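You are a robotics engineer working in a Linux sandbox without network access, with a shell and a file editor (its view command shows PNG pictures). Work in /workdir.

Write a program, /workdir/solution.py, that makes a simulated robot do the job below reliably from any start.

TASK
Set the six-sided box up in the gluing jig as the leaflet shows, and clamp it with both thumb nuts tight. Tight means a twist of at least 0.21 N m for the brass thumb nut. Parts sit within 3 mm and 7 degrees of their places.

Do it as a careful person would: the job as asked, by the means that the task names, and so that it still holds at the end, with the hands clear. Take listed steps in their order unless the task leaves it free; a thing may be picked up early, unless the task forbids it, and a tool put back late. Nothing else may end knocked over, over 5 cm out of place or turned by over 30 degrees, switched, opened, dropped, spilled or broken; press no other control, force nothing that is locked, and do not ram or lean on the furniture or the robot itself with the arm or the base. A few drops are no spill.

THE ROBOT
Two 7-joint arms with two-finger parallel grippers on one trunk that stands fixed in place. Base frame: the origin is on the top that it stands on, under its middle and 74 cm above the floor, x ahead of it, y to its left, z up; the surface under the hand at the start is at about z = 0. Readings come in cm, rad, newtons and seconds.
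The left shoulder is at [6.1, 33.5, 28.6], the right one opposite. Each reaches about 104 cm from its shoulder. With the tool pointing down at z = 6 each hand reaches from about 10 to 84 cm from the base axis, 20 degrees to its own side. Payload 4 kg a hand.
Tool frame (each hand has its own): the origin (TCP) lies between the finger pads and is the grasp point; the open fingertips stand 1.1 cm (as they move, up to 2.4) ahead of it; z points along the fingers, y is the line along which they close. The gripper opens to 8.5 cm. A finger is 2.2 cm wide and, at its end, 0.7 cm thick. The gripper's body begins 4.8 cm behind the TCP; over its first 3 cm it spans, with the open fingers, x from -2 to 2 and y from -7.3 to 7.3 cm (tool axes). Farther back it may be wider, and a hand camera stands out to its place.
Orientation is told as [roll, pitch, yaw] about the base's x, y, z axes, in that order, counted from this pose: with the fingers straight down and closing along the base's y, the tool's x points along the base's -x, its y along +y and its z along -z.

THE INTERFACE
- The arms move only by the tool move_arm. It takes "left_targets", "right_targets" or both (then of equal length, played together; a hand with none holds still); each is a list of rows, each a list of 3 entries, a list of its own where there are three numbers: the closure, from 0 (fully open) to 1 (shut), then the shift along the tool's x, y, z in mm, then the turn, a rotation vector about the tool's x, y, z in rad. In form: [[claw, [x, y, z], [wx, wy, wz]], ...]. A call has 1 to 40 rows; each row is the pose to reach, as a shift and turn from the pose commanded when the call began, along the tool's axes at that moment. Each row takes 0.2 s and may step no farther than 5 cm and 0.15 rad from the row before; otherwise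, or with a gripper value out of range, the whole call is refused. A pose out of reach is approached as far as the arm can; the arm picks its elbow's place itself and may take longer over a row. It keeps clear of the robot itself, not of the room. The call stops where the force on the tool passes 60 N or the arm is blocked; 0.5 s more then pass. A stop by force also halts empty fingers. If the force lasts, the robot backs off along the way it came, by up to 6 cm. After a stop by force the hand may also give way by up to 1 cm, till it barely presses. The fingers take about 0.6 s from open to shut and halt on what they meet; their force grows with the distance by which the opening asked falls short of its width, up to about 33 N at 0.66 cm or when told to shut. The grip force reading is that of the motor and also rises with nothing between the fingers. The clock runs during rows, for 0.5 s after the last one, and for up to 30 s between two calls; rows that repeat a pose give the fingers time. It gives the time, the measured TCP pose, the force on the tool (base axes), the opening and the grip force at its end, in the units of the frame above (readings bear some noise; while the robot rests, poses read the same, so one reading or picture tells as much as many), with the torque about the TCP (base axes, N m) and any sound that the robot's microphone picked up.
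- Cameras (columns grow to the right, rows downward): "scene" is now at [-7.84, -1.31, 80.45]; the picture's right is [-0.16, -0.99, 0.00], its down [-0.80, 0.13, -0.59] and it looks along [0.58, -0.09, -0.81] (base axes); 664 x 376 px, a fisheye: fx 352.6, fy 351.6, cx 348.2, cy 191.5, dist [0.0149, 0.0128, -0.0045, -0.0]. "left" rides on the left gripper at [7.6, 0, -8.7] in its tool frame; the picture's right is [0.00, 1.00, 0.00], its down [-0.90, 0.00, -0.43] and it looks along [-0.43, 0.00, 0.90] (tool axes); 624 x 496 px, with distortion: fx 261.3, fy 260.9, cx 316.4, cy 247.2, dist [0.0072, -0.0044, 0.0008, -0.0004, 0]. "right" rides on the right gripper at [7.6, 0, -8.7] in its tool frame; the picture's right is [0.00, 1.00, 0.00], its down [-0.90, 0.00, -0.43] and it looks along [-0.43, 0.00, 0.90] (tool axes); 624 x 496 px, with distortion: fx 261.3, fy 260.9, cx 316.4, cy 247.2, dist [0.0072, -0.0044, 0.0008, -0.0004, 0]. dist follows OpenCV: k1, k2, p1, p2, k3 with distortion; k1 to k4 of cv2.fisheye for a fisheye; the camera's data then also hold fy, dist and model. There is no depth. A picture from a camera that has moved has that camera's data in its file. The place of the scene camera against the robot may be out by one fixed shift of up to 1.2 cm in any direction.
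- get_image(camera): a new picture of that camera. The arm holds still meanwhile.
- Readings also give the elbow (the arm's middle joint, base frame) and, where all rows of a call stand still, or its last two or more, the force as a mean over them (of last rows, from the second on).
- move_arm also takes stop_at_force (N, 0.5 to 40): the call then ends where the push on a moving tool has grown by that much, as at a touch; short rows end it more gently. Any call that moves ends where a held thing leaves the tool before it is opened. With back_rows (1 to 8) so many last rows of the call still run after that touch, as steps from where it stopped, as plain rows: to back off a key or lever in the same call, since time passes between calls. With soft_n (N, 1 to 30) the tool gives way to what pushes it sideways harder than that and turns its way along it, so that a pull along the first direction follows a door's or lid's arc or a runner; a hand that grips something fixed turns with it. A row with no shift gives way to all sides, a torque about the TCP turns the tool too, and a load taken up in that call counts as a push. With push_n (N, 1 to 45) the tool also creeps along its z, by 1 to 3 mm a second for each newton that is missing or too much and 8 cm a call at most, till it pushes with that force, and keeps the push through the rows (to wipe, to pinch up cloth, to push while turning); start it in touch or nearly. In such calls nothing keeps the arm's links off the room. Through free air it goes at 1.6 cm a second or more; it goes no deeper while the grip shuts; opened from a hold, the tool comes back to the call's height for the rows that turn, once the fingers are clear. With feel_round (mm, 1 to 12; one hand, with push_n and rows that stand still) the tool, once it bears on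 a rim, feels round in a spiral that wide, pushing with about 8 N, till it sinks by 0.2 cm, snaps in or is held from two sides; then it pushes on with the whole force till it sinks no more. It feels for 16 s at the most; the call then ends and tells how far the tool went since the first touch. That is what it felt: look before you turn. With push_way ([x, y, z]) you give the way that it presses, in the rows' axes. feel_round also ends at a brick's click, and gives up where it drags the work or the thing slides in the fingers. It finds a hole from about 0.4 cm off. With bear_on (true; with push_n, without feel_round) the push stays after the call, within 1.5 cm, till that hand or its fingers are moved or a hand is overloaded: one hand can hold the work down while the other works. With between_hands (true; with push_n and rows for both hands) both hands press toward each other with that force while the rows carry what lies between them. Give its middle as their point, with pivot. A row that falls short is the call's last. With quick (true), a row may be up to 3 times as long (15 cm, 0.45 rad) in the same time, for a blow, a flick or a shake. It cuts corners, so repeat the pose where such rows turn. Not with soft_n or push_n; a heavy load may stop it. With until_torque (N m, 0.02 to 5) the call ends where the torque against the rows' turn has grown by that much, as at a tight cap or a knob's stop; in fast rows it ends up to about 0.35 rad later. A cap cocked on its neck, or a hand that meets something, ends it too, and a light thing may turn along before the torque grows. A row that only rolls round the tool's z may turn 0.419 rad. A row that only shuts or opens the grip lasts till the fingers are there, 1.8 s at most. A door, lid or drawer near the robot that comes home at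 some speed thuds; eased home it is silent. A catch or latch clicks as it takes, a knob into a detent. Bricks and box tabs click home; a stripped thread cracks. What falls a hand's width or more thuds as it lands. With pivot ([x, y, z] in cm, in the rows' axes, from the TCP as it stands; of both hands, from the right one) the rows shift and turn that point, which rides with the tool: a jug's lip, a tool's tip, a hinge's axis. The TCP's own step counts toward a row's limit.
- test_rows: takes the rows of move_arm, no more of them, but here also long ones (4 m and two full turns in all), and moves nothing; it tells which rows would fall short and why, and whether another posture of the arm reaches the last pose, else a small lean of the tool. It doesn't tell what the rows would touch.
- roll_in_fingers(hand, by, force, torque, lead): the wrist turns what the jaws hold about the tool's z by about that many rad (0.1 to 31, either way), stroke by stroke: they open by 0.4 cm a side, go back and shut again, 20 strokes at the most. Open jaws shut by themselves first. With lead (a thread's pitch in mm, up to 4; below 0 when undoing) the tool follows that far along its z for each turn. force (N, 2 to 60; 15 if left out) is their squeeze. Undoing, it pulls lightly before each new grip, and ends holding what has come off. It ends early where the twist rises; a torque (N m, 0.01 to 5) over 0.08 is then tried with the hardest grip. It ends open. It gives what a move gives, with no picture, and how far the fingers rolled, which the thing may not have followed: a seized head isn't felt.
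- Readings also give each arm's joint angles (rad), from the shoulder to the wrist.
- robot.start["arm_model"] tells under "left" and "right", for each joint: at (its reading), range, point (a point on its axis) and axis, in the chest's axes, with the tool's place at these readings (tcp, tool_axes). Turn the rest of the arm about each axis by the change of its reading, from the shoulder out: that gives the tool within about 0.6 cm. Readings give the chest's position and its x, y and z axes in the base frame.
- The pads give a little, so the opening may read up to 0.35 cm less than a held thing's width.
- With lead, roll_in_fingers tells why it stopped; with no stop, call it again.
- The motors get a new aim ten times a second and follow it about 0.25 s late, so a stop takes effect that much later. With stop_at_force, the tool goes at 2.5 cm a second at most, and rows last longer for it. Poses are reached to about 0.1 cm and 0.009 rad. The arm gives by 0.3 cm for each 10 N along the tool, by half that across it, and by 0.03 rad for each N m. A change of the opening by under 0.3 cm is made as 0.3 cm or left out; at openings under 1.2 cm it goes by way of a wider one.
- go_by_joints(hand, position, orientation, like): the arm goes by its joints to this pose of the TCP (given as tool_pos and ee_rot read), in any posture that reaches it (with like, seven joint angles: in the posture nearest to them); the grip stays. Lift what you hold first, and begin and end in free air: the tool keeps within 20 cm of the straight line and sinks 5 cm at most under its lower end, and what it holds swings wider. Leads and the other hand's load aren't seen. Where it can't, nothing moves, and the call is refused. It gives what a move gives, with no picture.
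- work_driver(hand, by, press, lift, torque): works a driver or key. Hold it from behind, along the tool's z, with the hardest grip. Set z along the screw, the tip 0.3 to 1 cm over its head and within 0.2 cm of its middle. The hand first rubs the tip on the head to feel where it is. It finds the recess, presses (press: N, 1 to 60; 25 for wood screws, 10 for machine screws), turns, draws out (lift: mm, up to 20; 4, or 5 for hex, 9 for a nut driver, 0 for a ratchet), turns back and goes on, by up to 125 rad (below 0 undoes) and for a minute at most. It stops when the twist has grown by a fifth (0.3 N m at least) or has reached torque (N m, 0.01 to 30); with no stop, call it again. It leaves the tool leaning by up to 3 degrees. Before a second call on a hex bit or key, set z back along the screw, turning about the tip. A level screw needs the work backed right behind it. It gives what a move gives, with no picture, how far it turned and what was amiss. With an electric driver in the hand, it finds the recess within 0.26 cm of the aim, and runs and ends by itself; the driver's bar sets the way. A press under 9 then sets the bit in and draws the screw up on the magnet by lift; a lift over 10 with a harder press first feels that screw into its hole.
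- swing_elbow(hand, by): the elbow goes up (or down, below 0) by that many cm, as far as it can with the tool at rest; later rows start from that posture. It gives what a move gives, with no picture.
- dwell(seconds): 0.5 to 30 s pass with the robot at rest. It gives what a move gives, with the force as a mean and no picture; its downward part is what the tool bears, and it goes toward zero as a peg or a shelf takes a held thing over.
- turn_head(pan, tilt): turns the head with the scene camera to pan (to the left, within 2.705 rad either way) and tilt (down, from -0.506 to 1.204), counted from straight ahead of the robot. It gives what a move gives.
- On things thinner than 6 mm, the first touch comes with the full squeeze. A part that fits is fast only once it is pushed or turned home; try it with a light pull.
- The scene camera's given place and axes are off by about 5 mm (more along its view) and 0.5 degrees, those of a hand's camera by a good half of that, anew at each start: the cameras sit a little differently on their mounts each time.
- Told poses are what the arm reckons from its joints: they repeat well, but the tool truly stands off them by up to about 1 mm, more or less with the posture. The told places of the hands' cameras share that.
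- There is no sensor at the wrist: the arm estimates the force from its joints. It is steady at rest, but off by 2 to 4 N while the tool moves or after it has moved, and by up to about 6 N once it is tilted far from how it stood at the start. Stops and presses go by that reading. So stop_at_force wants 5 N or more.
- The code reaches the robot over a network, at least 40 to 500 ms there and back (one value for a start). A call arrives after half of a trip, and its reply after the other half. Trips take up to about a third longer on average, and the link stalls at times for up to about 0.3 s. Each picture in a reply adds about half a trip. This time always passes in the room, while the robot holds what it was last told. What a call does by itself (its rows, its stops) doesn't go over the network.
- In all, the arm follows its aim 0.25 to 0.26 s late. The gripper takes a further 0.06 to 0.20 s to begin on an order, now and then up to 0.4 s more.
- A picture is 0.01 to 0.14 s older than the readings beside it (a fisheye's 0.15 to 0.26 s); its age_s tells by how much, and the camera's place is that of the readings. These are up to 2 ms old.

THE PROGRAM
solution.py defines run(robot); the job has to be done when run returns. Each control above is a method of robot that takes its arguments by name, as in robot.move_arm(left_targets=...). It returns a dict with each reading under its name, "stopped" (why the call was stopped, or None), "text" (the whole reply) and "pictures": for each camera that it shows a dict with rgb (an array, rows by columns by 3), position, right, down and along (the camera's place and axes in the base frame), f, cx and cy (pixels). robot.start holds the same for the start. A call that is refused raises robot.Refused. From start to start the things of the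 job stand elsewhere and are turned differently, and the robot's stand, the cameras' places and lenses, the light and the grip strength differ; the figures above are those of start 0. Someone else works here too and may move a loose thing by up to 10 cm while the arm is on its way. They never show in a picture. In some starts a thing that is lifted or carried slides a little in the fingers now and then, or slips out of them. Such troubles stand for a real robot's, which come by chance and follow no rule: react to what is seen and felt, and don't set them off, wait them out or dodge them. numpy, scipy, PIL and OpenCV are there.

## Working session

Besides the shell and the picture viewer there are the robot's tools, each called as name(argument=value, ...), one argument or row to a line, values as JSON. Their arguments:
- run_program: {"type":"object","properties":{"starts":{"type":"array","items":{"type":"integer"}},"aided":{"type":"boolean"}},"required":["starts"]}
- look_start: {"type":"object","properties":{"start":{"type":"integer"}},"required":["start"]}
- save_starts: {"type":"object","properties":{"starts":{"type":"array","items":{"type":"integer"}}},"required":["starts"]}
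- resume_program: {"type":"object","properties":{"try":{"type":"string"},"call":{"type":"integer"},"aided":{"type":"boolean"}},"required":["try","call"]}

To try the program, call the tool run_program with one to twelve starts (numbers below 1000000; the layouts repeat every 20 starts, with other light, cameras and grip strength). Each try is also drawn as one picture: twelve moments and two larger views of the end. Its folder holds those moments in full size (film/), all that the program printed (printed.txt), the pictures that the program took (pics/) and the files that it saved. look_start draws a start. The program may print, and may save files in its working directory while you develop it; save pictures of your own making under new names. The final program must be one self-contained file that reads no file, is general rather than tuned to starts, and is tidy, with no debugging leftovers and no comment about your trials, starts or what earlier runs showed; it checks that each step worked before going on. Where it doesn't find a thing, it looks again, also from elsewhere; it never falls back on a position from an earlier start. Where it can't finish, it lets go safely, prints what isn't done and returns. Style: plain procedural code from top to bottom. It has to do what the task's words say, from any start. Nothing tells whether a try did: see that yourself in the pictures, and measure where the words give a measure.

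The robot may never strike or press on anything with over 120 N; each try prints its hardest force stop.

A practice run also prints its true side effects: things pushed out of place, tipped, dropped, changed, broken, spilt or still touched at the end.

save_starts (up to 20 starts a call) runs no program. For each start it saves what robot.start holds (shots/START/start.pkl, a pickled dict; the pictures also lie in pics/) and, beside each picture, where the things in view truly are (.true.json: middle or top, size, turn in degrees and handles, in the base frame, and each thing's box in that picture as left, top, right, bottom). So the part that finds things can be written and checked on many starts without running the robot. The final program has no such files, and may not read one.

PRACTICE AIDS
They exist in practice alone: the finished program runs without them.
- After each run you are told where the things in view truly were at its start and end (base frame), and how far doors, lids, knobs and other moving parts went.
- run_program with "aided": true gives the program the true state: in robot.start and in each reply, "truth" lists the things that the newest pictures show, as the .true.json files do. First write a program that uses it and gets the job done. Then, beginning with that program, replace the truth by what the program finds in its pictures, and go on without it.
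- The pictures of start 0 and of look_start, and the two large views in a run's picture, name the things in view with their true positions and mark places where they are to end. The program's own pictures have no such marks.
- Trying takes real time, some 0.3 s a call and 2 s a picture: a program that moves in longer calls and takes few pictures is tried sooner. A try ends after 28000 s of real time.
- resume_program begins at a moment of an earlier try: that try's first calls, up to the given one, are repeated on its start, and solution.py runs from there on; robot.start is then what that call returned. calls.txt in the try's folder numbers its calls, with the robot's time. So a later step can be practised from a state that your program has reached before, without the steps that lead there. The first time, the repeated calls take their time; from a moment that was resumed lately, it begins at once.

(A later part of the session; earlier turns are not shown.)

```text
truly, at the end (base frame, cm): small wall board middle [32.0, 14.1, 3.5], turned 0.0 degrees; small wall board middle [29.6, 28.5, 2.9], turned -90.0 degrees; small wall board middle [33.2, 28.5, 2.9], turned -90.0 degrees; small wall board middle [36.5, 11.5, 3.5], turned -60.0 degrees; small wall board middle [27.5, 6.4, 3.5], turned 120.0 degrees; small wall board middle [27.5, 11.6, 3.5], turned -120.0 degrees; red corner block middle [19.6, -27.8, 2.8], turned -176.0 degrees; red corner block middle [29.6, -19.5, 2.8], turned 156.0 degrees; red corner block middle [19.2, -9.0, 2.8], turned 103.0 degrees; red corner block middle [27.7, -8.2, 2.8], turned 129.0 degrees; red corner block middle [34.4, -13.3, 2.8], turned -9.0 degrees; red corner block middle [45.5, -26.6, 2.8], turned -85.0 degrees;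 six-sided bottom board middle [28.0, 42.5, 5.9], turned 180.0 degrees; pressing pad middle [49.3, 42.8, 1.5], turned 5.0 degrees; brass thumb nut middle [22.6, -21.1, 0.9], turned -108.0 degrees; leaflet middle [57.0, 6.9, 13.3], turned -92.0 degrees
 (-0.03 0.04 0.01 | -0.1 0.1 -0.0) force [-3.6, 1.5, 1.8]
[122 256s] TRUE held small wall board off in part axes [-0.   -0.03  0.03] tilt 0 yaw -120.0 believed (27.48 11.61 1.22 | -0.1 0.0 60.0)
[122 256s] seen_home True pic 31 short 0.01
[122 256s] insert True
[126 261s] check_seat wall True pic 32 support 1.00 at (-4.45 2.67 1.18 | 0.0 -0.6 60.0) off (0.09 0.04 -0.02 | 0.0 -0.6 0.0)
[126 261s] MARK set_part wall 3
[132 272s] look_again wall pic 33 support 0.93 at (8.40 19.46 0.57 | 0.2 -0.0 90.0) -> (8.41 19.46 0.57 | 0.1 0.0 89.9) moved 0.03 0.6
[138 282s] pick left wall True width 0.28 part (8.42 19.46 0.60 | -0.1 -0.0 90.4) grip (0.00 0.00 5.34 | 0.0 0.0 180.0)
[141 291s] TRUE held small wall board off in part axes [ 0.05  0.06 -0.05] tilt 0 yaw 120.0 believed (27.12 6.22 8.20 | 0.1 0.2 -60.0)
[141 291s] measure_grip right True pic 35 support 0.43 change in part frame (0.00 0.00 0.00 | 0.0 0.0 0.0)
[142 291s] TRUE held small wall board off in part axes [ 0.05  0.06 -0.05] tilt 0 yaw 120.0 believed (27.12 6.22 8.20 | 0.1 0.2 -60.0)
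[142 291s] measure_grip left True pic 36 support 0.89 change in part frame (-0.04 0.01 0.00 | 0.0 0.1 0.0)
[142 291s] jig_in pic 36 support 0.88 at (-0.02 -0.00 0.00 | 0.0 0.0 0.1)
[145 300s] move_arm left (-4.47 -2.72 6.52 | -179.9 0.1 -60.0) [-2.6, 0.9, 2.1] 0.28 stopped in row 15 (left hand): the force on the tool changed by as muc 
[145 300s] lower_into True off (0.04 -0.05 -0.00 | 0.1 0.2 -0.0) force [-2.6, 0.9, 2.1]
[146 300s] TRUE held small wall board off in part axes [-0.01  0.01  0.04] tilt 0 yaw 120.0 believed (27.49 6.39 1.21 | 0.1 0.3 -59.9)
[146 300s] seen_home True pic 37 short -0.00
[146 300s] insert True
[150 305s] check_seat wall True pic 38 support 0.74 at (-4.44 -2.64 1.20 | -0.0 -0.7 -60.3) off (0.07 -0.01 -0.00 | -0.0 -0.7 -0.3)
[150 305s] MARK set_part wall 4
[154 315s] spot pic 39 wall 0.99(-2.36 19.47 0.59 | 0.1 -0.0 89.7) 0.66(0.97 19.43 0.61 | -0.1 0.0 90.9) 0.58(-1.05 19.43 0.60 | 0.0 0.0 91.0)
[154 315s] spot pic 39 board 0.98(-4.11 33.47 5.89 | 90.0 0.0 90.1)
[154 315s] spot pic 39 pad 0.75(17.30 33.71 -0.02 | -0.2 0.1 34.9)
[156 323s] MARK set_part wall 4
[159 332s] spot pic 40 wall 0.96(-2.38 19.46 0.59 | 0.1 -0.0 89.6) 0.73(1.04 19.46 0.59 | 0.0 -0.0 93.2) 0.59(-1.05 19.44 0.60 | -0.0 -0.1 88.8)
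[159 332s] spot pic 40 board 0.96(-4.12 33.46 5.89 | 90.1 0.0 90.1)
[159 332s] spot pic 40 pad 0.80(17.30 33.70 -0.02 | -0.2 0.1 34.9)
[161 340s] MARK set_part wall 4
Not done: wall
[161 340s] cpu 18

start 5: the program ran to its end; ended at 370 s after 153 calls; force stops 0; side effects: hex wall is still touched; picture: runs/014_start5/film.png
truly, at the start (base frame, cm): small wall board middle [31.0, 28.5, 2.9], turned -90.0 degrees; small wall board middle [34.6, 28.5, 2.9], turned -90.0 degrees; small wall board middle [38.2, 28.5, 2.9], turned -90.0 degrees; small wall board middle [41.8, 28.5, 2.9], turned -90.0 degrees; small wall board middle [45.4, 28.5, 2.9], turned -90.0 degrees; small wall board middle [49.0, 28.5, 2.9], turned -90.0 degrees; red corner block middle [40.8, -5.4, 2.8], turned 72.0 degrees; red corner block middle [31.6, -8.7, 2.8], turned -128.0 degrees; red corner block middle [24.1, 10.4, 2.8], turned -1.0 degrees; red corner block middle [44.2, -11.9, 2.8], turned -173.0 degrees; red corner block middle [38.4, -14.3, 2.8], turned -132.0 degrees; red corner block middle [46.4, -21.0, 2.8], turned 90.0 degrees; six-sided bottom board middle [33.0, 42.5, 5.9], turned 180.0 degrees; pressing pad middle [50.5, 42.4, 1.5], turned -110.0 degrees; green clamp bar middle [63.5, -20.8, 0.7], turned 141.0 degrees; brass thumb nut middle [11.9, -19.5, 0.9], turned -53.0 degrees
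truly, at the end (base frame, cm): small wall board middle [41.4, 11.6, 6.9], turned -60.0 degrees; small wall board middle [34.6, 28.5, 2.9], turned -90.0 degrees; small wall board middle [38.2, 28.5, 2.9], turned -90.0 degrees; small wall board middle [41.8, 28.5, 2.9], turned -90.0 degrees; small wall board middle [45.4, 28.5, 2.9], turned -90.0 degrees; small wall board middle [49.0, 28.5, 2.9], turned -90.0 degrees; red corner block middle [40.8, -5.4, 2.8], turned 72.0 degrees; red corner block middle [31.6, -8.7, 2.8], turned -128.0 degrees; red corner block middle [24.1, 10.4, 2.8], turned -1.0 degrees; red corner block middle [44.2, -11.9, 2.8], turned -173.0 degrees; red corner block middle [38.4, -14.3, 2.8], turned -132.0 degrees; red corner block middle [46.4, -21.0, 2.8], turned 90.0 degrees; six-sided bottom board middle [33.0, 42.5, 5.9], turned 180.0 degrees; pressing pad middle [50.5, 42.4, 1.5], turned -110.0 degrees; green clamp bar middle [63.5, -20.8, 0.7], turned 141.0 degrees; brass thumb nut middle [11.9, -19.5, 0.9], turned -53.0 degrees
[0.5, 0.3, 1.1]
[114 289s] TRUE held small wall board off in part axes [-0.07 -0.01  0.23] tilt 0 yaw -60.0 believed (41.95 11.65 8.12 | 0.2 0.1 119.5)
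[114 289s] measure_grip right True pic 22 support 0.89 change in part frame (-0.00 0.00 0.00 | -0.0 0.0 0.0)
[115 289s] TRUE held small wall board off in part axes [-0.07 -0.01  0.23] tilt 0 yaw -60.0 believed (41.95 11.65 8.12 | 0.2 0.1 119.5)
[115 289s] measure_grip left True pic 23 support 0.91 change in part frame (0.03 0.01 0.00 | -0.0 0.0 0.0)
[115 289s] jig_in pic 23 support 0.84 at (-0.00 0.04 0.00 | 0.0 0.0 0.0)
[118 298s] move_arm left (4.57 2.39 8.34 | 179.8 0.3 -60.2) [0.4, -0.3, 2.6] 0.28 stopped in row 10 (left hand): the force on the tool changed by as muc 
[129 324s] feel_for_seat True off (0.26 0.06 1.06 | 0.1 0.1 -0.2) force [0.4, -1.8, -0.4]
[130 328s] lower_into True off (0.25 0.02 -0.09 | 0.1 -0.0 -0.2) force [1.6, -2.2, 3.0]
[131 328s] TRUE held small wall board off in part axes [-0.12  0.06  0.2 ] tilt 1 yaw -60.0 believed (41.39 11.72 1.05 | 0.1 0.1 119.5)
[131 328s] seen_home False pic 24 short -0.09
[135 334s] TRUE held small wall board off in part axes [-0.14  0.06  0.18] tilt 1 yaw -60.0 believed (41.88 11.74 8.17 | 0.1 0.1 119.5)
[135 334s] measure_grip right True pic 25 support 0.81 change in part frame (0.00 -0.00 0.00 | -0.0 0.0 0.0)
[136 334s] TRUE held small wall board off in part axes [-0.14  0.06  0.18] tilt 1 yaw -60.0 believed (41.88 11.74 8.17 | 0.1 0.1 119.5)
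[136 334s] measure_grip left True pic 26 support 0.93 change in part frame (-0.03 -0.00 0.01 | 0.0 0.2 -0.0)
[136 334s] jig_in pic 26 support 0.84 at (-0.00 0.05 0.00 | 0.0 0.0 0.0)
[139 343s] move_arm left (4.56 2.46 8.31 | 179.9 0.3 -60.2) [-0.1, 0.1, 1.0] 0.28 stopped in row 9 (left hand): the force on the tool changed by as much 
[148 363s] feel_for_seat True off (0.25 0.03 1.02 | -0.0 0.0 -0.1) force [0.8, -1.4, 2.0]
[149 366s] lower_into True off (0.23 0.01 -0.07 | -0.1 -0.1 -0.1) force [0.5, -1.5, 2.5]
[150 366s] TRUE held small wall board off in part axes [-0.1   0.06  0.19] tilt 1 yaw -60.0 believed (41.41 11.72 1.06 | -0.1 0.0 119.6)
[150 366s] seen_home False pic 27 short -0.07
[151 369s] insert False
[152 369s] TRUE held small wall board off in part axes [-0.16  0.05  0.16] tilt 1 yaw -60.0 believed (41.37 11.77 4.49 | -0.1 0.0 119.6)
[153 369s] TRUE held small wall board off in part axes [-0.16  0.05  0.16] tilt 1 yaw -60.0 believed (41.37 11.77 4.49 | -0.1 0.0 119.6)
Not done: wall
[153 369s] cpu 9

start 7: the program ran to its end; ended at 285 s after 136 calls; force stops 0; side effects: hex wall is still touched; picture: runs/014_start7/film.png
truly, at the start (base frame, cm): small wall board middle [21.0, 8.5, 2.9], turned -90.0 degrees; small wall board middle [24.6, 8.5, 2.9], turned -90.0 degrees; small wall board middle [28.2, 8.5, 2.9], turned -90.0 degrees; small wall board middle [31.8, 8.5, 2.9], turned -90.0 degrees; small wall board middle [35.4, 8.5, 2.9], turned -90.0 degrees; small wall board middle [39.0, 8.5, 2.9], turned -90.0 degrees; red corner block middle [22.8, -27.2, 2.8], turned 143.0 degrees; red corner block middle [32.4, -25.6, 2.8], turned -3.0 degrees; red corner block middle [25.8, -49.2, 2.8], turned 87.0 degrees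; red corner block middle [7.5, -11.7, 2.8], turned -105.0 degrees; six-sided bottom board middle [23.0, 22.5, 5.9], turned 180.0 degrees; pressing pad middle [42.5, 22.8, 1.5], turned -100.0 degrees; green clamp bar middle [34.9, -36.5, 0.7], turned -3.0 degrees; leaflet middle [52.9, -11.0, 13.3], turned -90.0 degrees
truly, at the end (base frame, cm): small wall board middle [31.5, -8.5, 3.5], turned -60.0 degrees; small wall board middle [27.1, -5.8, 6.7], turned 180.0 degrees; small wall board middle [28.2, 8.5, 2.9], turned -90.0 degrees; small wall board middle [31.8, 8.5, 2.9], turned -90.0 degrees; small wall board middle [35.4, 8.5, 2.9], turned -90.0 degrees; small wall board middle [39.0, 8.5, 2.9], turned -90.0 degrees; red corner block middle [22.8, -27.2, 2.8], turned 143.0 degrees; red corner block middle [32.4, -25.6, 2.8], turned -3.0 degrees; red corner block middle [25.8, -49.2, 2.8], turned 87.0 degrees; red corner block middle [7.5, -11.7, 2.8], turned -105.0 degrees; six-sided bottom board middle [23.0, 22.5, 5.9], turned 180.0 degrees; pressing pad middle [42.5, 22.8, 1.5], turned -100.0 degrees; green clamp bar middle [34.9, -36.5, 0.7], turned -3.0 degrees; leaflet middle [52.9, -11.0, 13.3], turned -90.0 degrees; small iron weight middle [31.5, 36.1, 2.2], turned -90.0 degrees
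 29 short -0.01
[105 237s] TRUE held small wall board off in part axes [-0.06 -0.05  0.06] tilt 0 yaw 180.0 believed (26.96 -5.35 8.19 | -0.0 0.2 -0.2)
[105 237s] measure_grip right True pic 30 support 1.00 change in part frame (0.00 0.00 0.00 | -0.0 0.0 -0.0)
[106 237s] TRUE held small wall board off in part axes [-0.06 -0.05  0.06] tilt 0 yaw 180.0 believed (26.96 -5.35 8.19 | -0.0 0.2 -0.2)
[106 237s] measure_grip left True pic 31 support 0.88 change in part frame (0.00 0.00 -0.00 | 0.0 0.0 0.0)
[106 237s] jig_in pic 31 support 0.84 at (-0.01 -0.01 0.00 | 0.0 0.0 -0.1)
[109 244s] move_arm left (-2.02 5.11 7.79 | -180.0 20.0 179.8) [-0.3, 1.6, 2.5] 0.26 stopped in row 9 (left hand): the force on the tool changed by as much 
[114 251s] feel_for_seat True off (0.14 -0.00 1.17 | -0.0 0.2 -0.1) force [-0.9, 1.8, 2.3]
[115 254s] lower_into True off (0.14 -0.01 -0.03 | -0.1 -0.1 -0.2) force [-0.6, 1.1, 4.2]
[116 254s] TRUE held small wall board off in part axes [-0.12 -0.08  0.08] tilt 0 yaw 180.0 believed (27.12 -5.83 1.17 | -0.1 -0.0 -0.3)
[116 254s] seen_home False pic 32 short -0.04
[120 262s] TRUE held small wall board off in part axes [-0.08 -0.04  0.06] tilt 0 yaw 180.0 believed (26.97 -5.35 8.19 | 0.1 0.2 -0.1)
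[120 262s] measure_grip right True pic 33 support 0.98 change in part frame (0.00 0.00 0.00 | -0.0 0.0 0.0)
[121 262s] TRUE held small wall board off in part axes [-0.08 -0.04  0.06] tilt 0 yaw 180.0 believed (26.97 -5.35 8.19 | 0.1 0.2 -0.1)
[121 262s] measure_grip left True pic 34 support 0.97 change in part frame (-0.01 -0.00 -0.00 | 0.0 0.1 -0.0)
[121 262s] jig_in pic 34 support 0.87 at (0.01 -0.02 0.00 | 0.0 0.0 -0.1)
[124 269s] move_arm left (-1.99 5.11 7.81 | 179.9 20.0 179.9) [1.3, 2.1, 1.5] 0.26 stopped in row 9 (left hand): the force on the tool changed by as much 
[131 280s] feel_for_seat True off (0.12 -0.00 1.12 | 0.1 0.2 0.0) force [0.7, 2.3, 0.3]
[132 283s] lower_into True off (0.12 -0.02 0.02 | 0.1 -0.0 -0.0) force [-1.2, 1.8, 3.6]
[133 283s] TRUE held small wall board off in part axes [-0.12 -0.04  0.03] tilt 0 yaw 180.0 believed (27.12 -5.85 1.22 | 0.1 0.0 -0.1)
[133 283s] seen_home False pic 35 short 0.02
[134 285s] insert False
[135 285s] TRUE held small wall board off in part axes [-0.02 -0.07 -0.02] tilt 0 yaw 180.0 believed (27.10 -5.83 4.47 | 0.1 0.3 -0.1)
[136 285s] TRUE held small wall board off in part axes [-0.02  0.03 -0.02] tilt 0 yaw 180.0 believed (27.10 -5.83 4.47 | 0.1 0.3 -0.1)
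Not done: wall
[136 285s] cpu 14

start 9: the program ran to its end; ended at 545 s after 281 calls; force stops 0; side effects: hex wall is still touched; picture: runs/014_start9/film.png
truly, at the start (base frame, cm): small wall board middle [26.0, 28.5, 2.9], turned -90.0 degrees; small wall board middle [29.6, 28.5, 2.9], turned -90.0 degrees; small wall board middle [33.2, 28.5, 2.9], turned -90.0 degrees; small wall board middle [36.8, 28.5, 2.9], turned -90.0 degrees; small wall board middle [40.4, 28.5, 2.9], turned -90.0 degrees; small wall board middle [44.0, 28.5, 2.9], turned -90.0 degrees; red corner block middle [41.5, -20.9, 2.8], turned -128.0 degrees; red corner block middle [19.4, 4.5, 2.8], turned 130.0 degrees; red corner block middle [29.8, -11.8, 2.8], turned 143.0 degrees; red corner block middle [23.7, -7.1, 2.8], turned 81.0 degrees; red corner block middle [37.1, -13.5, 2.8], turned 73.0 degrees; red corner block middle [37.7, -7.1, 2.8], turned -125.0 degrees; six-sided bottom board middle [28.0, 42.5, 5.9], turned 180.0 degrees; pressing pad middle [37.3, 39.9, 1.5], turned 98.0 degrees; green clamp bar middle [43.2, -29.3, 0.7], turned -171.0 degrees; brass thumb nut middle [26.3, -35.6, 0.9], turned 19.0 degrees
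truly, at the end (base frame, cm): small wall board middle [26.0, 28.5, 2.9], turned -90.0 degrees; small wall board middle [32.0, 14.1, 3.5], turned 0.0 degrees; small wall board middle [36.5, 11.5, 3.5], turned -59.0 degrees; small wall board middle [27.5, 6.5, 6.6], turned 120.0 degrees; small wall board middle [40.4, 28.5, 2.9], turned -90.0 degrees; small wall board middle [27.6, 11.6, 3.5], turned -120.0 degrees; red corner block middle [19.4, 4.5, 2.8], turned 130.0 degrees; red corner block middle [29.8, -11.8, 2.8], turned 143.0 degrees; red corner block middle [23.7, -7.1, 2.8], turned 81.0 degrees; red corner block middle [37.1, -13.5, 2.8], turned 73.0 degrees; red corner block middle [37.7, -7.1, 2.8], turned -125.0 degrees; six-sided bottom board middle [28.0, 42.5, 5.9], turned 180.0 degrees; pressing pad middle [37.3, 39.9, 1.5], turned 98.0 degrees; green clamp bar middle [43.2, -29.3, 0.7], turned -171.0 degrees; brass thumb nut middle [26.3, -35.6, 0.9], turned 19.0 degrees; brass thumb nut middle [36.3, -38.0, 0.9], turned -11.0 degrees
 -0.0 0.0 -0.0)
[235 462s] TRUE held small wall board off in part axes [-0.1  -0.01 -0.27] tilt 1 yaw 120.0 believed (27.16 6.22 8.22 | 0.1 -0.0 -59.9)
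[235 462s] measure_grip left True pic 44 support 0.62 change in part frame (-0.00 -0.00 -0.00 | -0.0 0.0 -0.0)
[235 462s] jig_in pic 44 support 0.80 at (-0.03 0.01 0.00 | 0.0 0.0 0.0)
[238 469s] move_arm left (-4.63 -2.49 7.86 | -180.0 0.4 -59.9) [0.2, 0.5, 0.5] 0.28 stopped in row 7 (left hand): the force on the tool changed by as much 
[245 481s] feel_for_seat True off (0.24 0.02 1.33 | 0.1 0.1 0.0) force [-0.3, -0.3, 0.5]
[246 484s] move_arm left (-4.46 -2.64 6.59 | -179.9 0.3 -59.9) [0.4, -1.5, 0.5] 0.28 stopped in row 13 (left hand): the force on the tool changed by as muc 
[247 484s] TRUE held small wall board off in part axes [-0.15  0.03 -0.24] tilt 1 yaw 120.0 believed (27.65 6.26 1.49 | 0.1 0.0 -59.9)
[247 484s] seen_home False pic 45 short 0.28
[258 507s] feel_for_seat False off (0.22 0.05 0.28 | 0.0 0.3 0.1) force [-0.6, 1.1, 1.4]
[258 507s] lower_into False off (0.22 0.05 0.28 | 0.0 0.3 0.1) force [-0.6, 1.1, 1.4]
[262 512s] TRUE held small wall board off in part axes [-0.15 -0.07 -0.17] tilt 1 yaw 120.0 believed (27.14 6.21 8.22 | 0.1 0.0 -59.9)
[262 512s] measure_grip right True pic 46 support 0.82 change in part frame (0.00 0.00 0.00 | -0.0 0.0 0.0)
[263 512s] TRUE held small wall board off in part axes [-0.15 -0.07 -0.17] tilt 1 yaw 120.0 believed (27.14 6.21 8.22 | 0.1 0.0 -59.9)
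[263 512s] measure_grip left True pic 47 support 0.75 change in part frame (-0.11 -0.01 -0.00 | 0.0 0.2 -0.0)
[263 512s] jig_in pic 47 support 0.84 at (-0.02 0.00 0.00 | 0.0 0.0 0.0)
[266 520s] move_arm left (-4.54 -2.54 6.56 | 179.9 -0.1 -59.9) [0.8, -0.9, 2.5] 0.28 stopped in row 15 (left hand): the force on the tool changed by as muc 
[267 520s] TRUE held small wall board off in part axes [ 0.01 -0.02 -0.21] tilt 1 yaw 120.0 believed (27.52 6.41 1.46 | 0.0 -0.2 -59.9)
[267 520s] seen_home False pic 48 short 0.25
[278 543s] feel_for_seat False off (0.01 0.05 0.24 | -0.1 -0.1 0.0) force [0.7, -0.7, 1.1]
[278 543s] lower_into False off (0.01 0.05 0.24 | -0.1 -0.1 0.0) force [0.7, -0.7, 1.1]
[279 545s] insert False
[280 545s] TRUE held small wall board off in part axes [ 0.   -0.04 -0.25] tilt 0 yaw 120.0 believed (27.54 6.42 4.60 | 0.0 -0.2 -59.9)
[281 545s] TRUE held small wall board off in part axes [-0.08  0.01 -0.25] tilt 0 yaw 120.0 believed (27.54 6.42 4.60 | 0.0 -0.2 -59.9)
Not done: wall
[281 545s] cpu 17

start 11: the program ran to its end; ended at 338 s after 148 calls; force stops 0; side effects: hex wall is still touched; picture: runs/014_start11/film.png
truly, at the start (base frame, cm): small wall board middle [31.0, 28.5, 2.9], turned -90.0 degrees; small wall board middle [34.6, 28.5, 2.9], turned -90.0 degrees; small wall board middle [38.2, 28.5, 2.9], turned -90.0 degrees; small wall board middle [41.8, 28.5, 2.9], turned -90.0 degrees; small wall board middle [45.4, 28.5, 2.9], turned -90.0 degrees; small wall board middle [49.0, 28.5, 2.9], turned -90.0 degrees; red corner block middle [15.7, 10.9, 2.8], turned 90.0 degrees; red corner block middle [49.1, 5.6, 2.8], turned -55.0 degrees; red corner block middle [39.8, -8.8, 2.8], turned -88.0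 degrees; red corner block middle [21.3, -36.0, 2.8], turned -50.0 degrees; red corner block middle [24.5, -9.2, 2.8], turned 16.0 degrees; red corner block middle [18.4, -1.9, 2.8], turned -122.0 degrees; six-sided bottom board middle [33.0, 42.5, 5.9], turned 180.0 degrees; pressing pad middle [52.6, 42.6, 1.5], turned 21.0 degrees; green clamp bar middle [46.8, -21.9, 0.7], turned -29.0 degrees; brass thumb nut middle [31.2, -35.6, 0.9], turned 31.0 degrees
truly, at the end (base frame, cm): small wall board middle [41.5, 11.5, 3.5], turned -60.0 degrees; small wall board middle [37.0, 14.1, 6.8], turned 0.0 degrees; small wall board middle [38.2, 28.5, 2.9], turned -90.0 degrees; small wall board middle [41.8, 28.5, 2.9], turned -90.0 degrees; small wall board middle [45.4, 28.5, 2.9], turned -90.0 degrees; small wall board middle [49.0, 28.5, 2.9], turned -90.0 degrees; red corner block middle [15.7, 10.9, 2.8], turned 90.0 degrees; red corner block middle [49.1, 5.6, 2.8], turned -55.0 degrees; red corner block middle [39.8, -8.8, 2.8], turned -88.0 degrees; red corner block middle [21.3, -36.0, 2.8], turned -50.0 degrees; red corner block middle [24.5, -9.2, 2.8], turned 16.0 degrees; red corner block middle [18.4, -1.9, 2.8], turned -122.0 degrees; six-sided bottom board middle [33.0, 42.5, 5.9], turned 180.0 degrees; pressing pad middle [52.6, 42.6, 1.5], turned 21.0 degrees; green clamp bar middle [46.8, -21.9, 0.7], turned -29.0 degrees; brass thumb nut middle [31.2, -35.6, 0.9], turned 31.0 degrees
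 266s] seen_home False pic 30 short -0.01
[113 272s] TRUE held small wall board off in part axes [ 0.03 -0.01 -0.1 ] tilt 0 yaw 0.0 believed (37.04 14.48 8.25 | 0.2 0.1 180.0)
[113 272s] measure_grip right True pic 31 support 1.00 change in part frame (-0.00 0.00 0.00 | -0.0 0.0 -0.0)
[114 272s] TRUE held small wall board off in part axes [ 0.03 -0.01 -0.1 ] tilt 0 yaw 0.0 believed (37.04 14.48 8.25 | 0.2 0.1 180.0)
[114 272s] measure_grip left True pic 32 support 0.89 change in part frame (0.00 0.00 -0.01 | 0.0 0.1 0.0)
[114 272s] jig_in pic 32 support 0.85 at (0.03 0.00 0.00 | 0.0 0.0 -0.0)
[117 281s] move_arm left (2.04 5.12 7.82 | 179.9 19.9 0.1) [0.0, 0.4, 0.8] 0.3 stopped in row 9 (left hand): the force on the tool changed by as much 
[124 294s] feel_for_seat True off (0.13 0.02 1.21 | 0.1 0.2 0.1) force [4.0, -1.1, 0.0]
[125 298s] lower_into True off (0.13 -0.02 0.02 | 0.1 -0.2 0.1) force [1.8, -0.4, 2.0]
[126 298s] TRUE held small wall board off in part axes [-0.06 -0.04 -0.03] tilt 0 yaw 0.0 believed (36.94 14.05 1.28 | 0.2 -0.1 180.0)
[126 298s] seen_home False pic 33 short 0.01
[130 304s] TRUE held small wall board off in part axes [ 0.03 -0.06 -0.08] tilt 1 yaw 0.0 believed (37.04 14.54 8.23 | 0.2 0.2 180.0)
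[130 304s] measure_grip right True pic 34 support 1.00 change in part frame (0.00 0.00 0.00 | -0.0 0.0 0.0)
[131 304s] TRUE held small wall board off in part axes [ 0.03 -0.06 -0.08] tilt 1 yaw 0.0 believed (37.04 14.54 8.23 | 0.2 0.2 180.0)
[131 304s] measure_grip left True pic 35 support 0.89 change in part frame (-0.02 0.00 -0.01 | 0.0 0.2 0.0)
[131 304s] jig_in pic 35 support 0.86 at (0.00 0.01 0.00 | 0.0 0.0 -0.1)
[134 312s] move_arm left (2.02 5.14 7.79 | 180.0 20.3 0.2) [0.0, 1.7, -1.4] 0.3 stopped in row 9 (left hand): the force on the tool changed by as much 
[143 331s] feel_for_seat True off (0.11 0.01 1.13 | 0.0 -0.0 0.3) force [0.6, 0.2, -1.1]
[144 334s] lower_into True off (0.11 -0.01 -0.02 | 0.0 -0.3 0.2) force [0.8, 1.1, -0.4]
[145 334s] TRUE held small wall board off in part axes [-0.06 -0.04  0.01] tilt 0 yaw 0.0 believed (36.93 14.05 1.24 | 0.1 -0.2 179.9)
[145 334s] seen_home False pic 36 short -0.03
[146 337s] insert False
[147 337s] TRUE held small wall board off in part axes [-0.03 -0.06 -0.03] tilt 0 yaw 0.0 believed (36.96 14.03 4.58 | 0.1 -0.0 179.9)
[148 337s] TRUE held small wall board off in part axes [-0.03 -0.06 -0.03] tilt 0 yaw 0.0 believed (36.96 14.03 4.58 | 0.1 -0.0 179.9)
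Not done: wall
[148 337s] cpu 14

start 13: the program ran to its end; ended at 265 s after 133 calls; force stops 0; side effects: hex wall is still touched; picture: runs/014_start13/film.png
truly, at the start (base frame, cm): small wall board middle [31.0, 18.5, 2.9], turned -90.0 degrees; small wall board middle [34.6, 18.5, 2.9], turned -90.0 degrees; small wall board middle [38.2, 18.5, 2.9], turned -90.0 degrees; small wall board middle [41.8, 18.5, 2.9], turned -90.0 degrees; small wall board middle [45.4, 18.5, 2.9], turned -90.0 degrees; small wall board middle [49.0, 18.5, 2.9], turned -90.0 degrees; red corner block middle [65.1, -30.6, 2.8], turned -174.0 degrees; red corner block middle [39.5, -46.5, 2.8], turned -43.0 degrees; red corner block middle [49.8, -44.4, 2.8], turned -46.0 degrees; red corner block middle [38.8, -26.3, 2.8], turned 165.0 degrees; red corner block middle [19.5, 3.6, 2.8], turned -65.0 degrees; red corner block middle [21.7, -48.2, 2.8], turned -21.0 degrees; six-sided bottom board middle [33.0, 32.5, 5.9], turned 180.0 degrees; pressing pad middle [44.3, 32.9, 1.5], turned -20.0 degrees; green clamp bar middle [35.7, -34.6, 0.7], turned 3.0 degrees; brass thumb nut middle [32.1, -27.2, 0.9], turned -176.0 degrees
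truly, at the end (base frame, cm): small wall board middle [41.5, 1.5, 3.5], turned -60.0 degrees; small wall board middle [36.9, 4.2, 6.8], turned 180.0 degrees; small wall board middle [38.2, 18.5, 2.9], turned -90.0 degrees; small wall board middle [41.8, 18.5, 2.9], turned -90.0 degrees; small wall board middle [45.4, 18.5, 2.9], turned -90.0 degrees; small wall board middle [49.0, 18.5, 2.9], turned -90.0 degrees; red corner block middle [65.1, -30.6, 2.8], turned -174.0 degrees; red corner block middle [39.5, -46.5, 2.8], turned -43.0 degrees; red corner block middle [49.8, -44.4, 2.8], turned -46.0 degrees; red corner block middle [38.8, -26.3, 2.8], turned 165.0 degrees; red corner block middle [19.5, 3.6, 2.8], turned -65.0 degrees; red corner block middle [21.7, -48.2, 2.8], turned -21.0 degrees; six-sided bottom board middle [33.0, 32.5, 5.9], turned 180.0 degrees; pressing pad middle [44.3, 32.9, 1.5], turned -20.0 degrees; green clamp bar middle [35.7, -34.6, 0.7], turned 3.0 degrees; brass thumb nut middle [32.1, -27.2, 0.9], turned -176.0 degrees
107 229s] move_arm left (-2.31 5.13 7.68 | -180.0 30.2 179.9) [-0.1, 0.9, 1.9] 0.29 stopped in row 8 (left hand): the force on the tool changed by as much 
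[111 234s] feel_for_seat True off (0.01 -0.04 1.17 | -0.0 -0.2 -0.2) force [-0.1, 0.7, 1.5]
[112 237s] lower_into True off (0.02 -0.00 -0.05 | -0.0 -0.1 -0.2) force [-1.3, 0.8, 5.4]
[113 237s] TRUE held small wall board off in part axes [ 0.05 -0.    0.08] tilt 0 yaw 180.0 believed (36.95 4.10 1.17 | -0.0 -0.1 -0.4)
[113 237s] seen_home False pic 32 short -0.05
[117 242s] TRUE held small wall board off in part axes [0.07 0.02 0.04] tilt 0 yaw 180.0 believed (36.93 4.58 8.21 | -0.0 -0.1 -0.4)
[117 242s] measure_grip right True pic 33 support 0.96 change in part frame (0.00 0.00 0.00 | 0.0 0.0 0.0)
[118 242s] TRUE held small wall board off in part axes [0.07 0.02 0.04] tilt 0 yaw 180.0 believed (36.93 4.58 8.21 | -0.0 -0.1 -0.4)
[118 242s] measure_grip left True pic 34 support 0.97 change in part frame (0.00 0.00 0.00 | -0.0 0.0 0.0)
[118 242s] jig_in pic 34 support 0.87 at (-0.03 0.02 0.00 | 0.0 0.0 -0.0)
[121 250s] lower_into True off (0.00 -0.03 -0.02 | -0.1 -0.1 -0.2) force [-1.7, 1.0, 4.7]
[122 250s] TRUE held small wall board off in part axes [0.04 0.   0.05] tilt 0 yaw 180.0 believed (36.97 4.09 1.20 | -0.1 -0.1 -0.5)
[122 250s] seen_home False pic 35 short -0.02
[125 254s] TRUE held small wall board off in part axes [0.03 0.   0.03] tilt 0 yaw 180.0 believed (36.98 4.60 8.22 | -0.0 -0.1 -0.4)
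[125 254s] measure_grip right True pic 36 support 0.98 change in part frame (-0.00 0.00 0.00 | 0.0 0.0 -0.0)
[126 254s] TRUE held small wall board off in part axes [0.03 0.   0.03] tilt 0 yaw 180.0 believed (36.98 4.60 8.22 | -0.0 -0.1 -0.4)
[126 254s] measure_grip left True pic 37 support 0.97 change in part frame (-0.00 -0.00 -0.00 | -0.0 0.0 -0.0)
[126 254s] jig_in pic 37 support 0.85 at (-0.06 0.02 0.00 | 0.0 0.0 0.0)
[129 262s] lower_into True off (0.02 -0.03 -0.03 | -0.0 -0.1 -0.2) force [-0.5, 0.0, 3.7]
[130 262s] TRUE held small wall board off in part axes [0.05 0.01 0.06] tilt 0 yaw 180.0 believed (36.95 4.09 1.19 | -0.0 -0.0 -0.4)
[130 262s] seen_home False pic 38 short -0.03
[131 264s] insert False
[132 264s] TRUE held small wall board off in part axes [-0.02 -0.01 -0.02] tilt 0 yaw 180.0 believed (36.92 4.11 4.57 | -0.0 -0.0 -0.3)
[133 264s] TRUE held small wall board off in part axes [-0.02  0.09 -0.02] tilt 0 yaw 180.0 believed (36.92 4.11 4.57 | -0.0 -0.0 -0.3)
Not done: wall
[133 264s] cpu 14

start 15: the program ran to its end; ended at 222 s after 93 calls; force stops 0; side effects: hex wall is still touched; picture: runs/014_start15/film.png
truly, at the start (base frame, cm): small wall board middle [26.0, 23.5, 2.9], turned -90.0 degrees; small wall board middle [29.6, 23.5, 2.9], turned -90.0 degrees; small wall board middle [33.2, 23.5, 2.9], turned -90.0 degrees; small wall board middle [36.8, 23.5, 2.9], turned -90.0 degrees; small wall board middle [40.4, 23.5, 2.9], turned -90.0 degrees; small wall board middle [44.0, 23.5, 2.9], turned -90.0 degrees; red corner block middle [25.3, -11.9, 2.8], turned 25.0 degrees; red corner block middle [33.3, -45.6, 2.8], turned -13.0 degrees; red corner block middle [24.3, -21.9, 2.8], turned -161.0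 degrees; red corner block middle [34.0, -32.6, 2.8], turned 100.0 degrees; red corner block middle [45.9, -44.5, 2.8], turned -76.0 degrees; red corner block middle [38.1, -14.2, 2.8], turned -10.0 degrees; six-sided bottom board middle [28.0, 37.5, 5.9], turned 180.0 degrees; pressing pad middle [45.6, 38.5, 1.5], turned -167.0 degrees; green clamp bar middle [49.3, -30.6, 0.7], turned -12.0 degrees; brass thumb nut middle [5.6, -22.6, 0.9], turned 177.0 degrees
truly, at the end (base frame, cm): small wall board middle [26.0, 23.5, 2.9], turned -90.0 degrees; small wall board middle [36.5, 6.6, 6.7], turned -60.0 degrees; small wall board middle [33.2, 23.5, 2.9], turned -90.0 degrees; small wall board middle [36.8, 23.5, 2.9], turned -90.0 degrees; small wall board middle [40.4, 23.5, 2.9], turned -90.0 degrees; small wall board middle [44.0, 23.5, 2.9], turned -90.0 degrees; red corner block middle [25.3, -11.9, 2.8], turned 25.0 degrees; red corner block middle [33.3, -45.6, 2.8], turned -13.0 degrees; red corner block middle [24.3, -21.9, 2.8], turned -161.0 degrees; red corner block middle [34.0, -32.6, 2.8], turned 100.0 degrees; red corner block middle [45.9, -44.5, 2.8], turned -76.0 degrees; red corner block middle [38.1, -14.2, 2.8], turned -10.0 degrees; six-sided bottom board middle [28.0, 37.5, 5.9], turned 180.0 degrees; pressing pad middle [45.6, 38.5, 1.5], turned -167.0 degrees; green clamp bar middle [49.3, -30.6, 0.7], turned -12.0 degrees; brass thumb nut middle [5.6, -22.6, 0.9], turned 177.0 degrees
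 axes [-0.13 -0.1  -0.13] tilt 0 yaw -60.0 believed (36.74 6.86 8.28 | 0.1 -0.1 119.7)
[70 180s] measure_grip left True pic 22 support 0.72 change in part frame (0.00 0.01 -0.00 | -0.0 0.0 0.0)
[70 180s] jig_in pic 22 support 0.87 at (-0.01 -0.02 0.00 | 0.0 0.0 0.0)
[73 190s] lower_into True off (-0.04 0.01 0.01 | 0.0 0.1 -0.2) force [-2.3, 0.9, 2.1]
[74 190s] TRUE held small wall board off in part axes [-0.07 -0.15 -0.04] tilt 0 yaw -60.0 believed (36.33 6.59 1.29 | 0.1 -0.1 119.7)
[74 190s] seen_home False pic 23 short 0.01
[77 194s] TRUE held small wall board off in part axes [-0.14 -0.12 -0.09] tilt 0 yaw -60.0 believed (36.72 6.87 8.24 | 0.1 -0.2 119.7)
[77 194s] measure_grip right True pic 24 support 0.83 change in part frame (0.00 0.00 -0.00 | -0.0 0.0 -0.0)
[78 194s] TRUE held small wall board off in part axes [-0.14 -0.12  0.01] tilt 0 yaw -60.0 believed (36.72 6.87 8.24 | 0.1 -0.2 119.7)
[78 194s] measure_grip left True pic 25 support 0.81 change in part frame (-0.01 -0.01 0.00 | 0.0 0.1 0.0)
[78 194s] jig_in pic 25 support 0.86 at (-0.03 0.00 0.00 | 0.0 0.0 -0.0)
[81 204s] lower_into True off (0.02 0.02 0.01 | 0.0 -0.0 -0.1) force [-2.4, 0.9, 1.7]
[82 204s] TRUE held small wall board off in part axes [-0.1  -0.08 -0.04] tilt 0 yaw -60.0 believed (36.27 6.65 1.29 | 0.1 -0.2 119.7)
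[82 204s] seen_home False pic 26 short 0.01
[85 209s] TRUE held small wall board off in part axes [-0.13 -0.09 -0.1 ] tilt 0 yaw -60.0 believed (36.75 6.86 8.25 | 0.1 0.0 119.7)
[85 209s] measure_grip right True pic 27 support 0.81 change in part frame (0.00 0.00 0.00 | -0.0 0.0 0.0)
[86 209s] TRUE held small wall board off in part axes [-0.13 -0.09  0.  ] tilt 1 yaw -60.0 believed (36.75 6.86 8.25 | 0.1 0.0 119.7)
[86 209s] measure_grip left True pic 28 support 0.75 change in part frame (-0.01 0.01 -0.00 | -0.0 0.1 -0.0)
[86 209s] jig_in pic 28 support 0.91 at (-0.05 0.01 0.00 | 0.0 0.0 -0.0)
[89 219s] lower_into True off (-0.08 -0.06 0.01 | 0.0 0.2 -0.1) force [-0.8, 0.5, 2.5]
[90 219s] TRUE held small wall board off in part axes [-0.07 -0.11 -0.04] tilt 0 yaw -60.0 believed (36.37 6.61 1.29 | 0.1 0.1 119.7)
[90 219s] seen_home False pic 29 short 0.01
[91 221s] insert False
[92 221s] TRUE held small wall board off in part axes [-0.15 -0.17 -0.1 ] tilt 1 yaw -60.0 believed (36.28 6.64 4.55 | 0.1 0.1 119.7)
[93 221s] TRUE held small wall board off in part axes [-0.15 -0.17 -0.1 ] tilt 1 yaw -60.0 believed (36.28 6.64 4.55 | 0.1 0.1 119.7)
Not done: wall
[93 221s] cpu 9

start 16: the program ran to its end; ended at 64 s after 20 calls; force stops 0; side effects: none; picture: runs/014_start16/film.png
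truly, at the start (base frame, cm): small wall board middle [21.0, 18.5, 2.9], turned -90.0 degrees; small wall board middle [24.6, 18.5, 2.9], turned -90.0 degrees; small wall board middle [28.2, 18.5, 2.9], turned -90.0 degrees; small wall board middle [31.8, 18.5, 2.9], turned -90.0 degrees; small wall board middle [35.4, 18.5, 2.9], turned -90.0 degrees; small wall board middle [39.0, 18.5, 2.9], turned -90.0 degrees; red corner block middle [11.4, -2.5, 2.8], turned 41.0 degrees; red corner block middle [30.6, -51.3, 2.8], turned 122.0 degrees; red corner block middle [43.0, -30.7, 2.8], turned -140.0 degrees; red corner block middle [29.2, -27.6, 2.8], turned -95.0 degrees; red corner block middle [34.2, -32.0, 2.8], turned 76.0 degrees; red corner block middle [25.5, -42.9, 2.8], turned 101.0 degrees; six-sided bottom board middle [23.0, 32.5, 5.9], turned 180.0 degrees; pressing pad middle [39.1, 33.8, 1.5], turned 95.0 degrees; green clamp bar middle [18.5, -17.5, 0.7], turned -11.0 degrees; brass thumb nut middle [14.4, -30.3, 0.9], turned 131.0 degrees
truly, at the end (base frame, cm): small wall board middle [21.0, 18.5, 2.9], turned -90.0 degrees; small wall board middle [24.6, 18.5, 2.9], turned -90.0 degrees; small wall board middle [28.2, 18.5, 2.9], turned -90.0 degrees; small wall board middle [31.8, 18.5, 2.9], turned -90.0 degrees; small wall board middle [35.4, 18.5, 2.9], turned -90.0 degrees; small wall board middle [39.0, 18.5, 2.9], turned -90.0 degrees; red corner block middle [11.4, -2.5, 2.8], turned 41.0 degrees; red corner block middle [30.6, -51.3, 2.8], turned 122.0 degrees; red corner block middle [43.0, -30.7, 2.8], turned -140.0 degrees; red corner block middle [29.2, -27.6, 2.8], turned -95.0 degrees; red corner block middle [34.2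, -32.0, 2.8], turned 76.0 degrees; red corner block middle [25.5, -42.9, 2.8], turned 101.0 degrees; six-sided bottom board middle [23.0, 32.5, 5.9], turned 180.0 degrees; pressing pad middle [39.1, 33.8, 1.5], turned 95.0 degrees; green clamp bar middle [18.5, -17.5, 0.7], turned -11.0 degrees; brass thumb nut middle [14.4, -30.3, 0.9], turned 131.0 degrees
[5 22s] find_jig pic 1 support 0.86 at (27.01 -0.99 0.16 | 0.1 -0.2 0.1)
[19 57s] calibrate left True pic 2 support 0.90 at (-0.10 0.03 -0.04 | 0.1 -0.0 -0.1) jig (26.91 -0.96 -0.04 | 0.1 -0.0 0.0) mount (-0.08 -0.03 0.19 | -0.0 0.1 0.1)
[20 64s] calibrate right False pic 2 support 0.90 at (-0.10 0.03 -0.04 | 0.1 -0.0 -0.1) jig (27.01 -0.99 0.00 | 0.0 0.0 0.1) mount (0.00 0.00 0.00 | 0.0 0.0 0.0)
Not done: the jig was not found.
[20 64s] cpu 1

start 17: the program ran to its end; ended at 263 s after 123 calls; force stops 0; side effects: hex wall is still touched; picture: runs/014_start17/film.png
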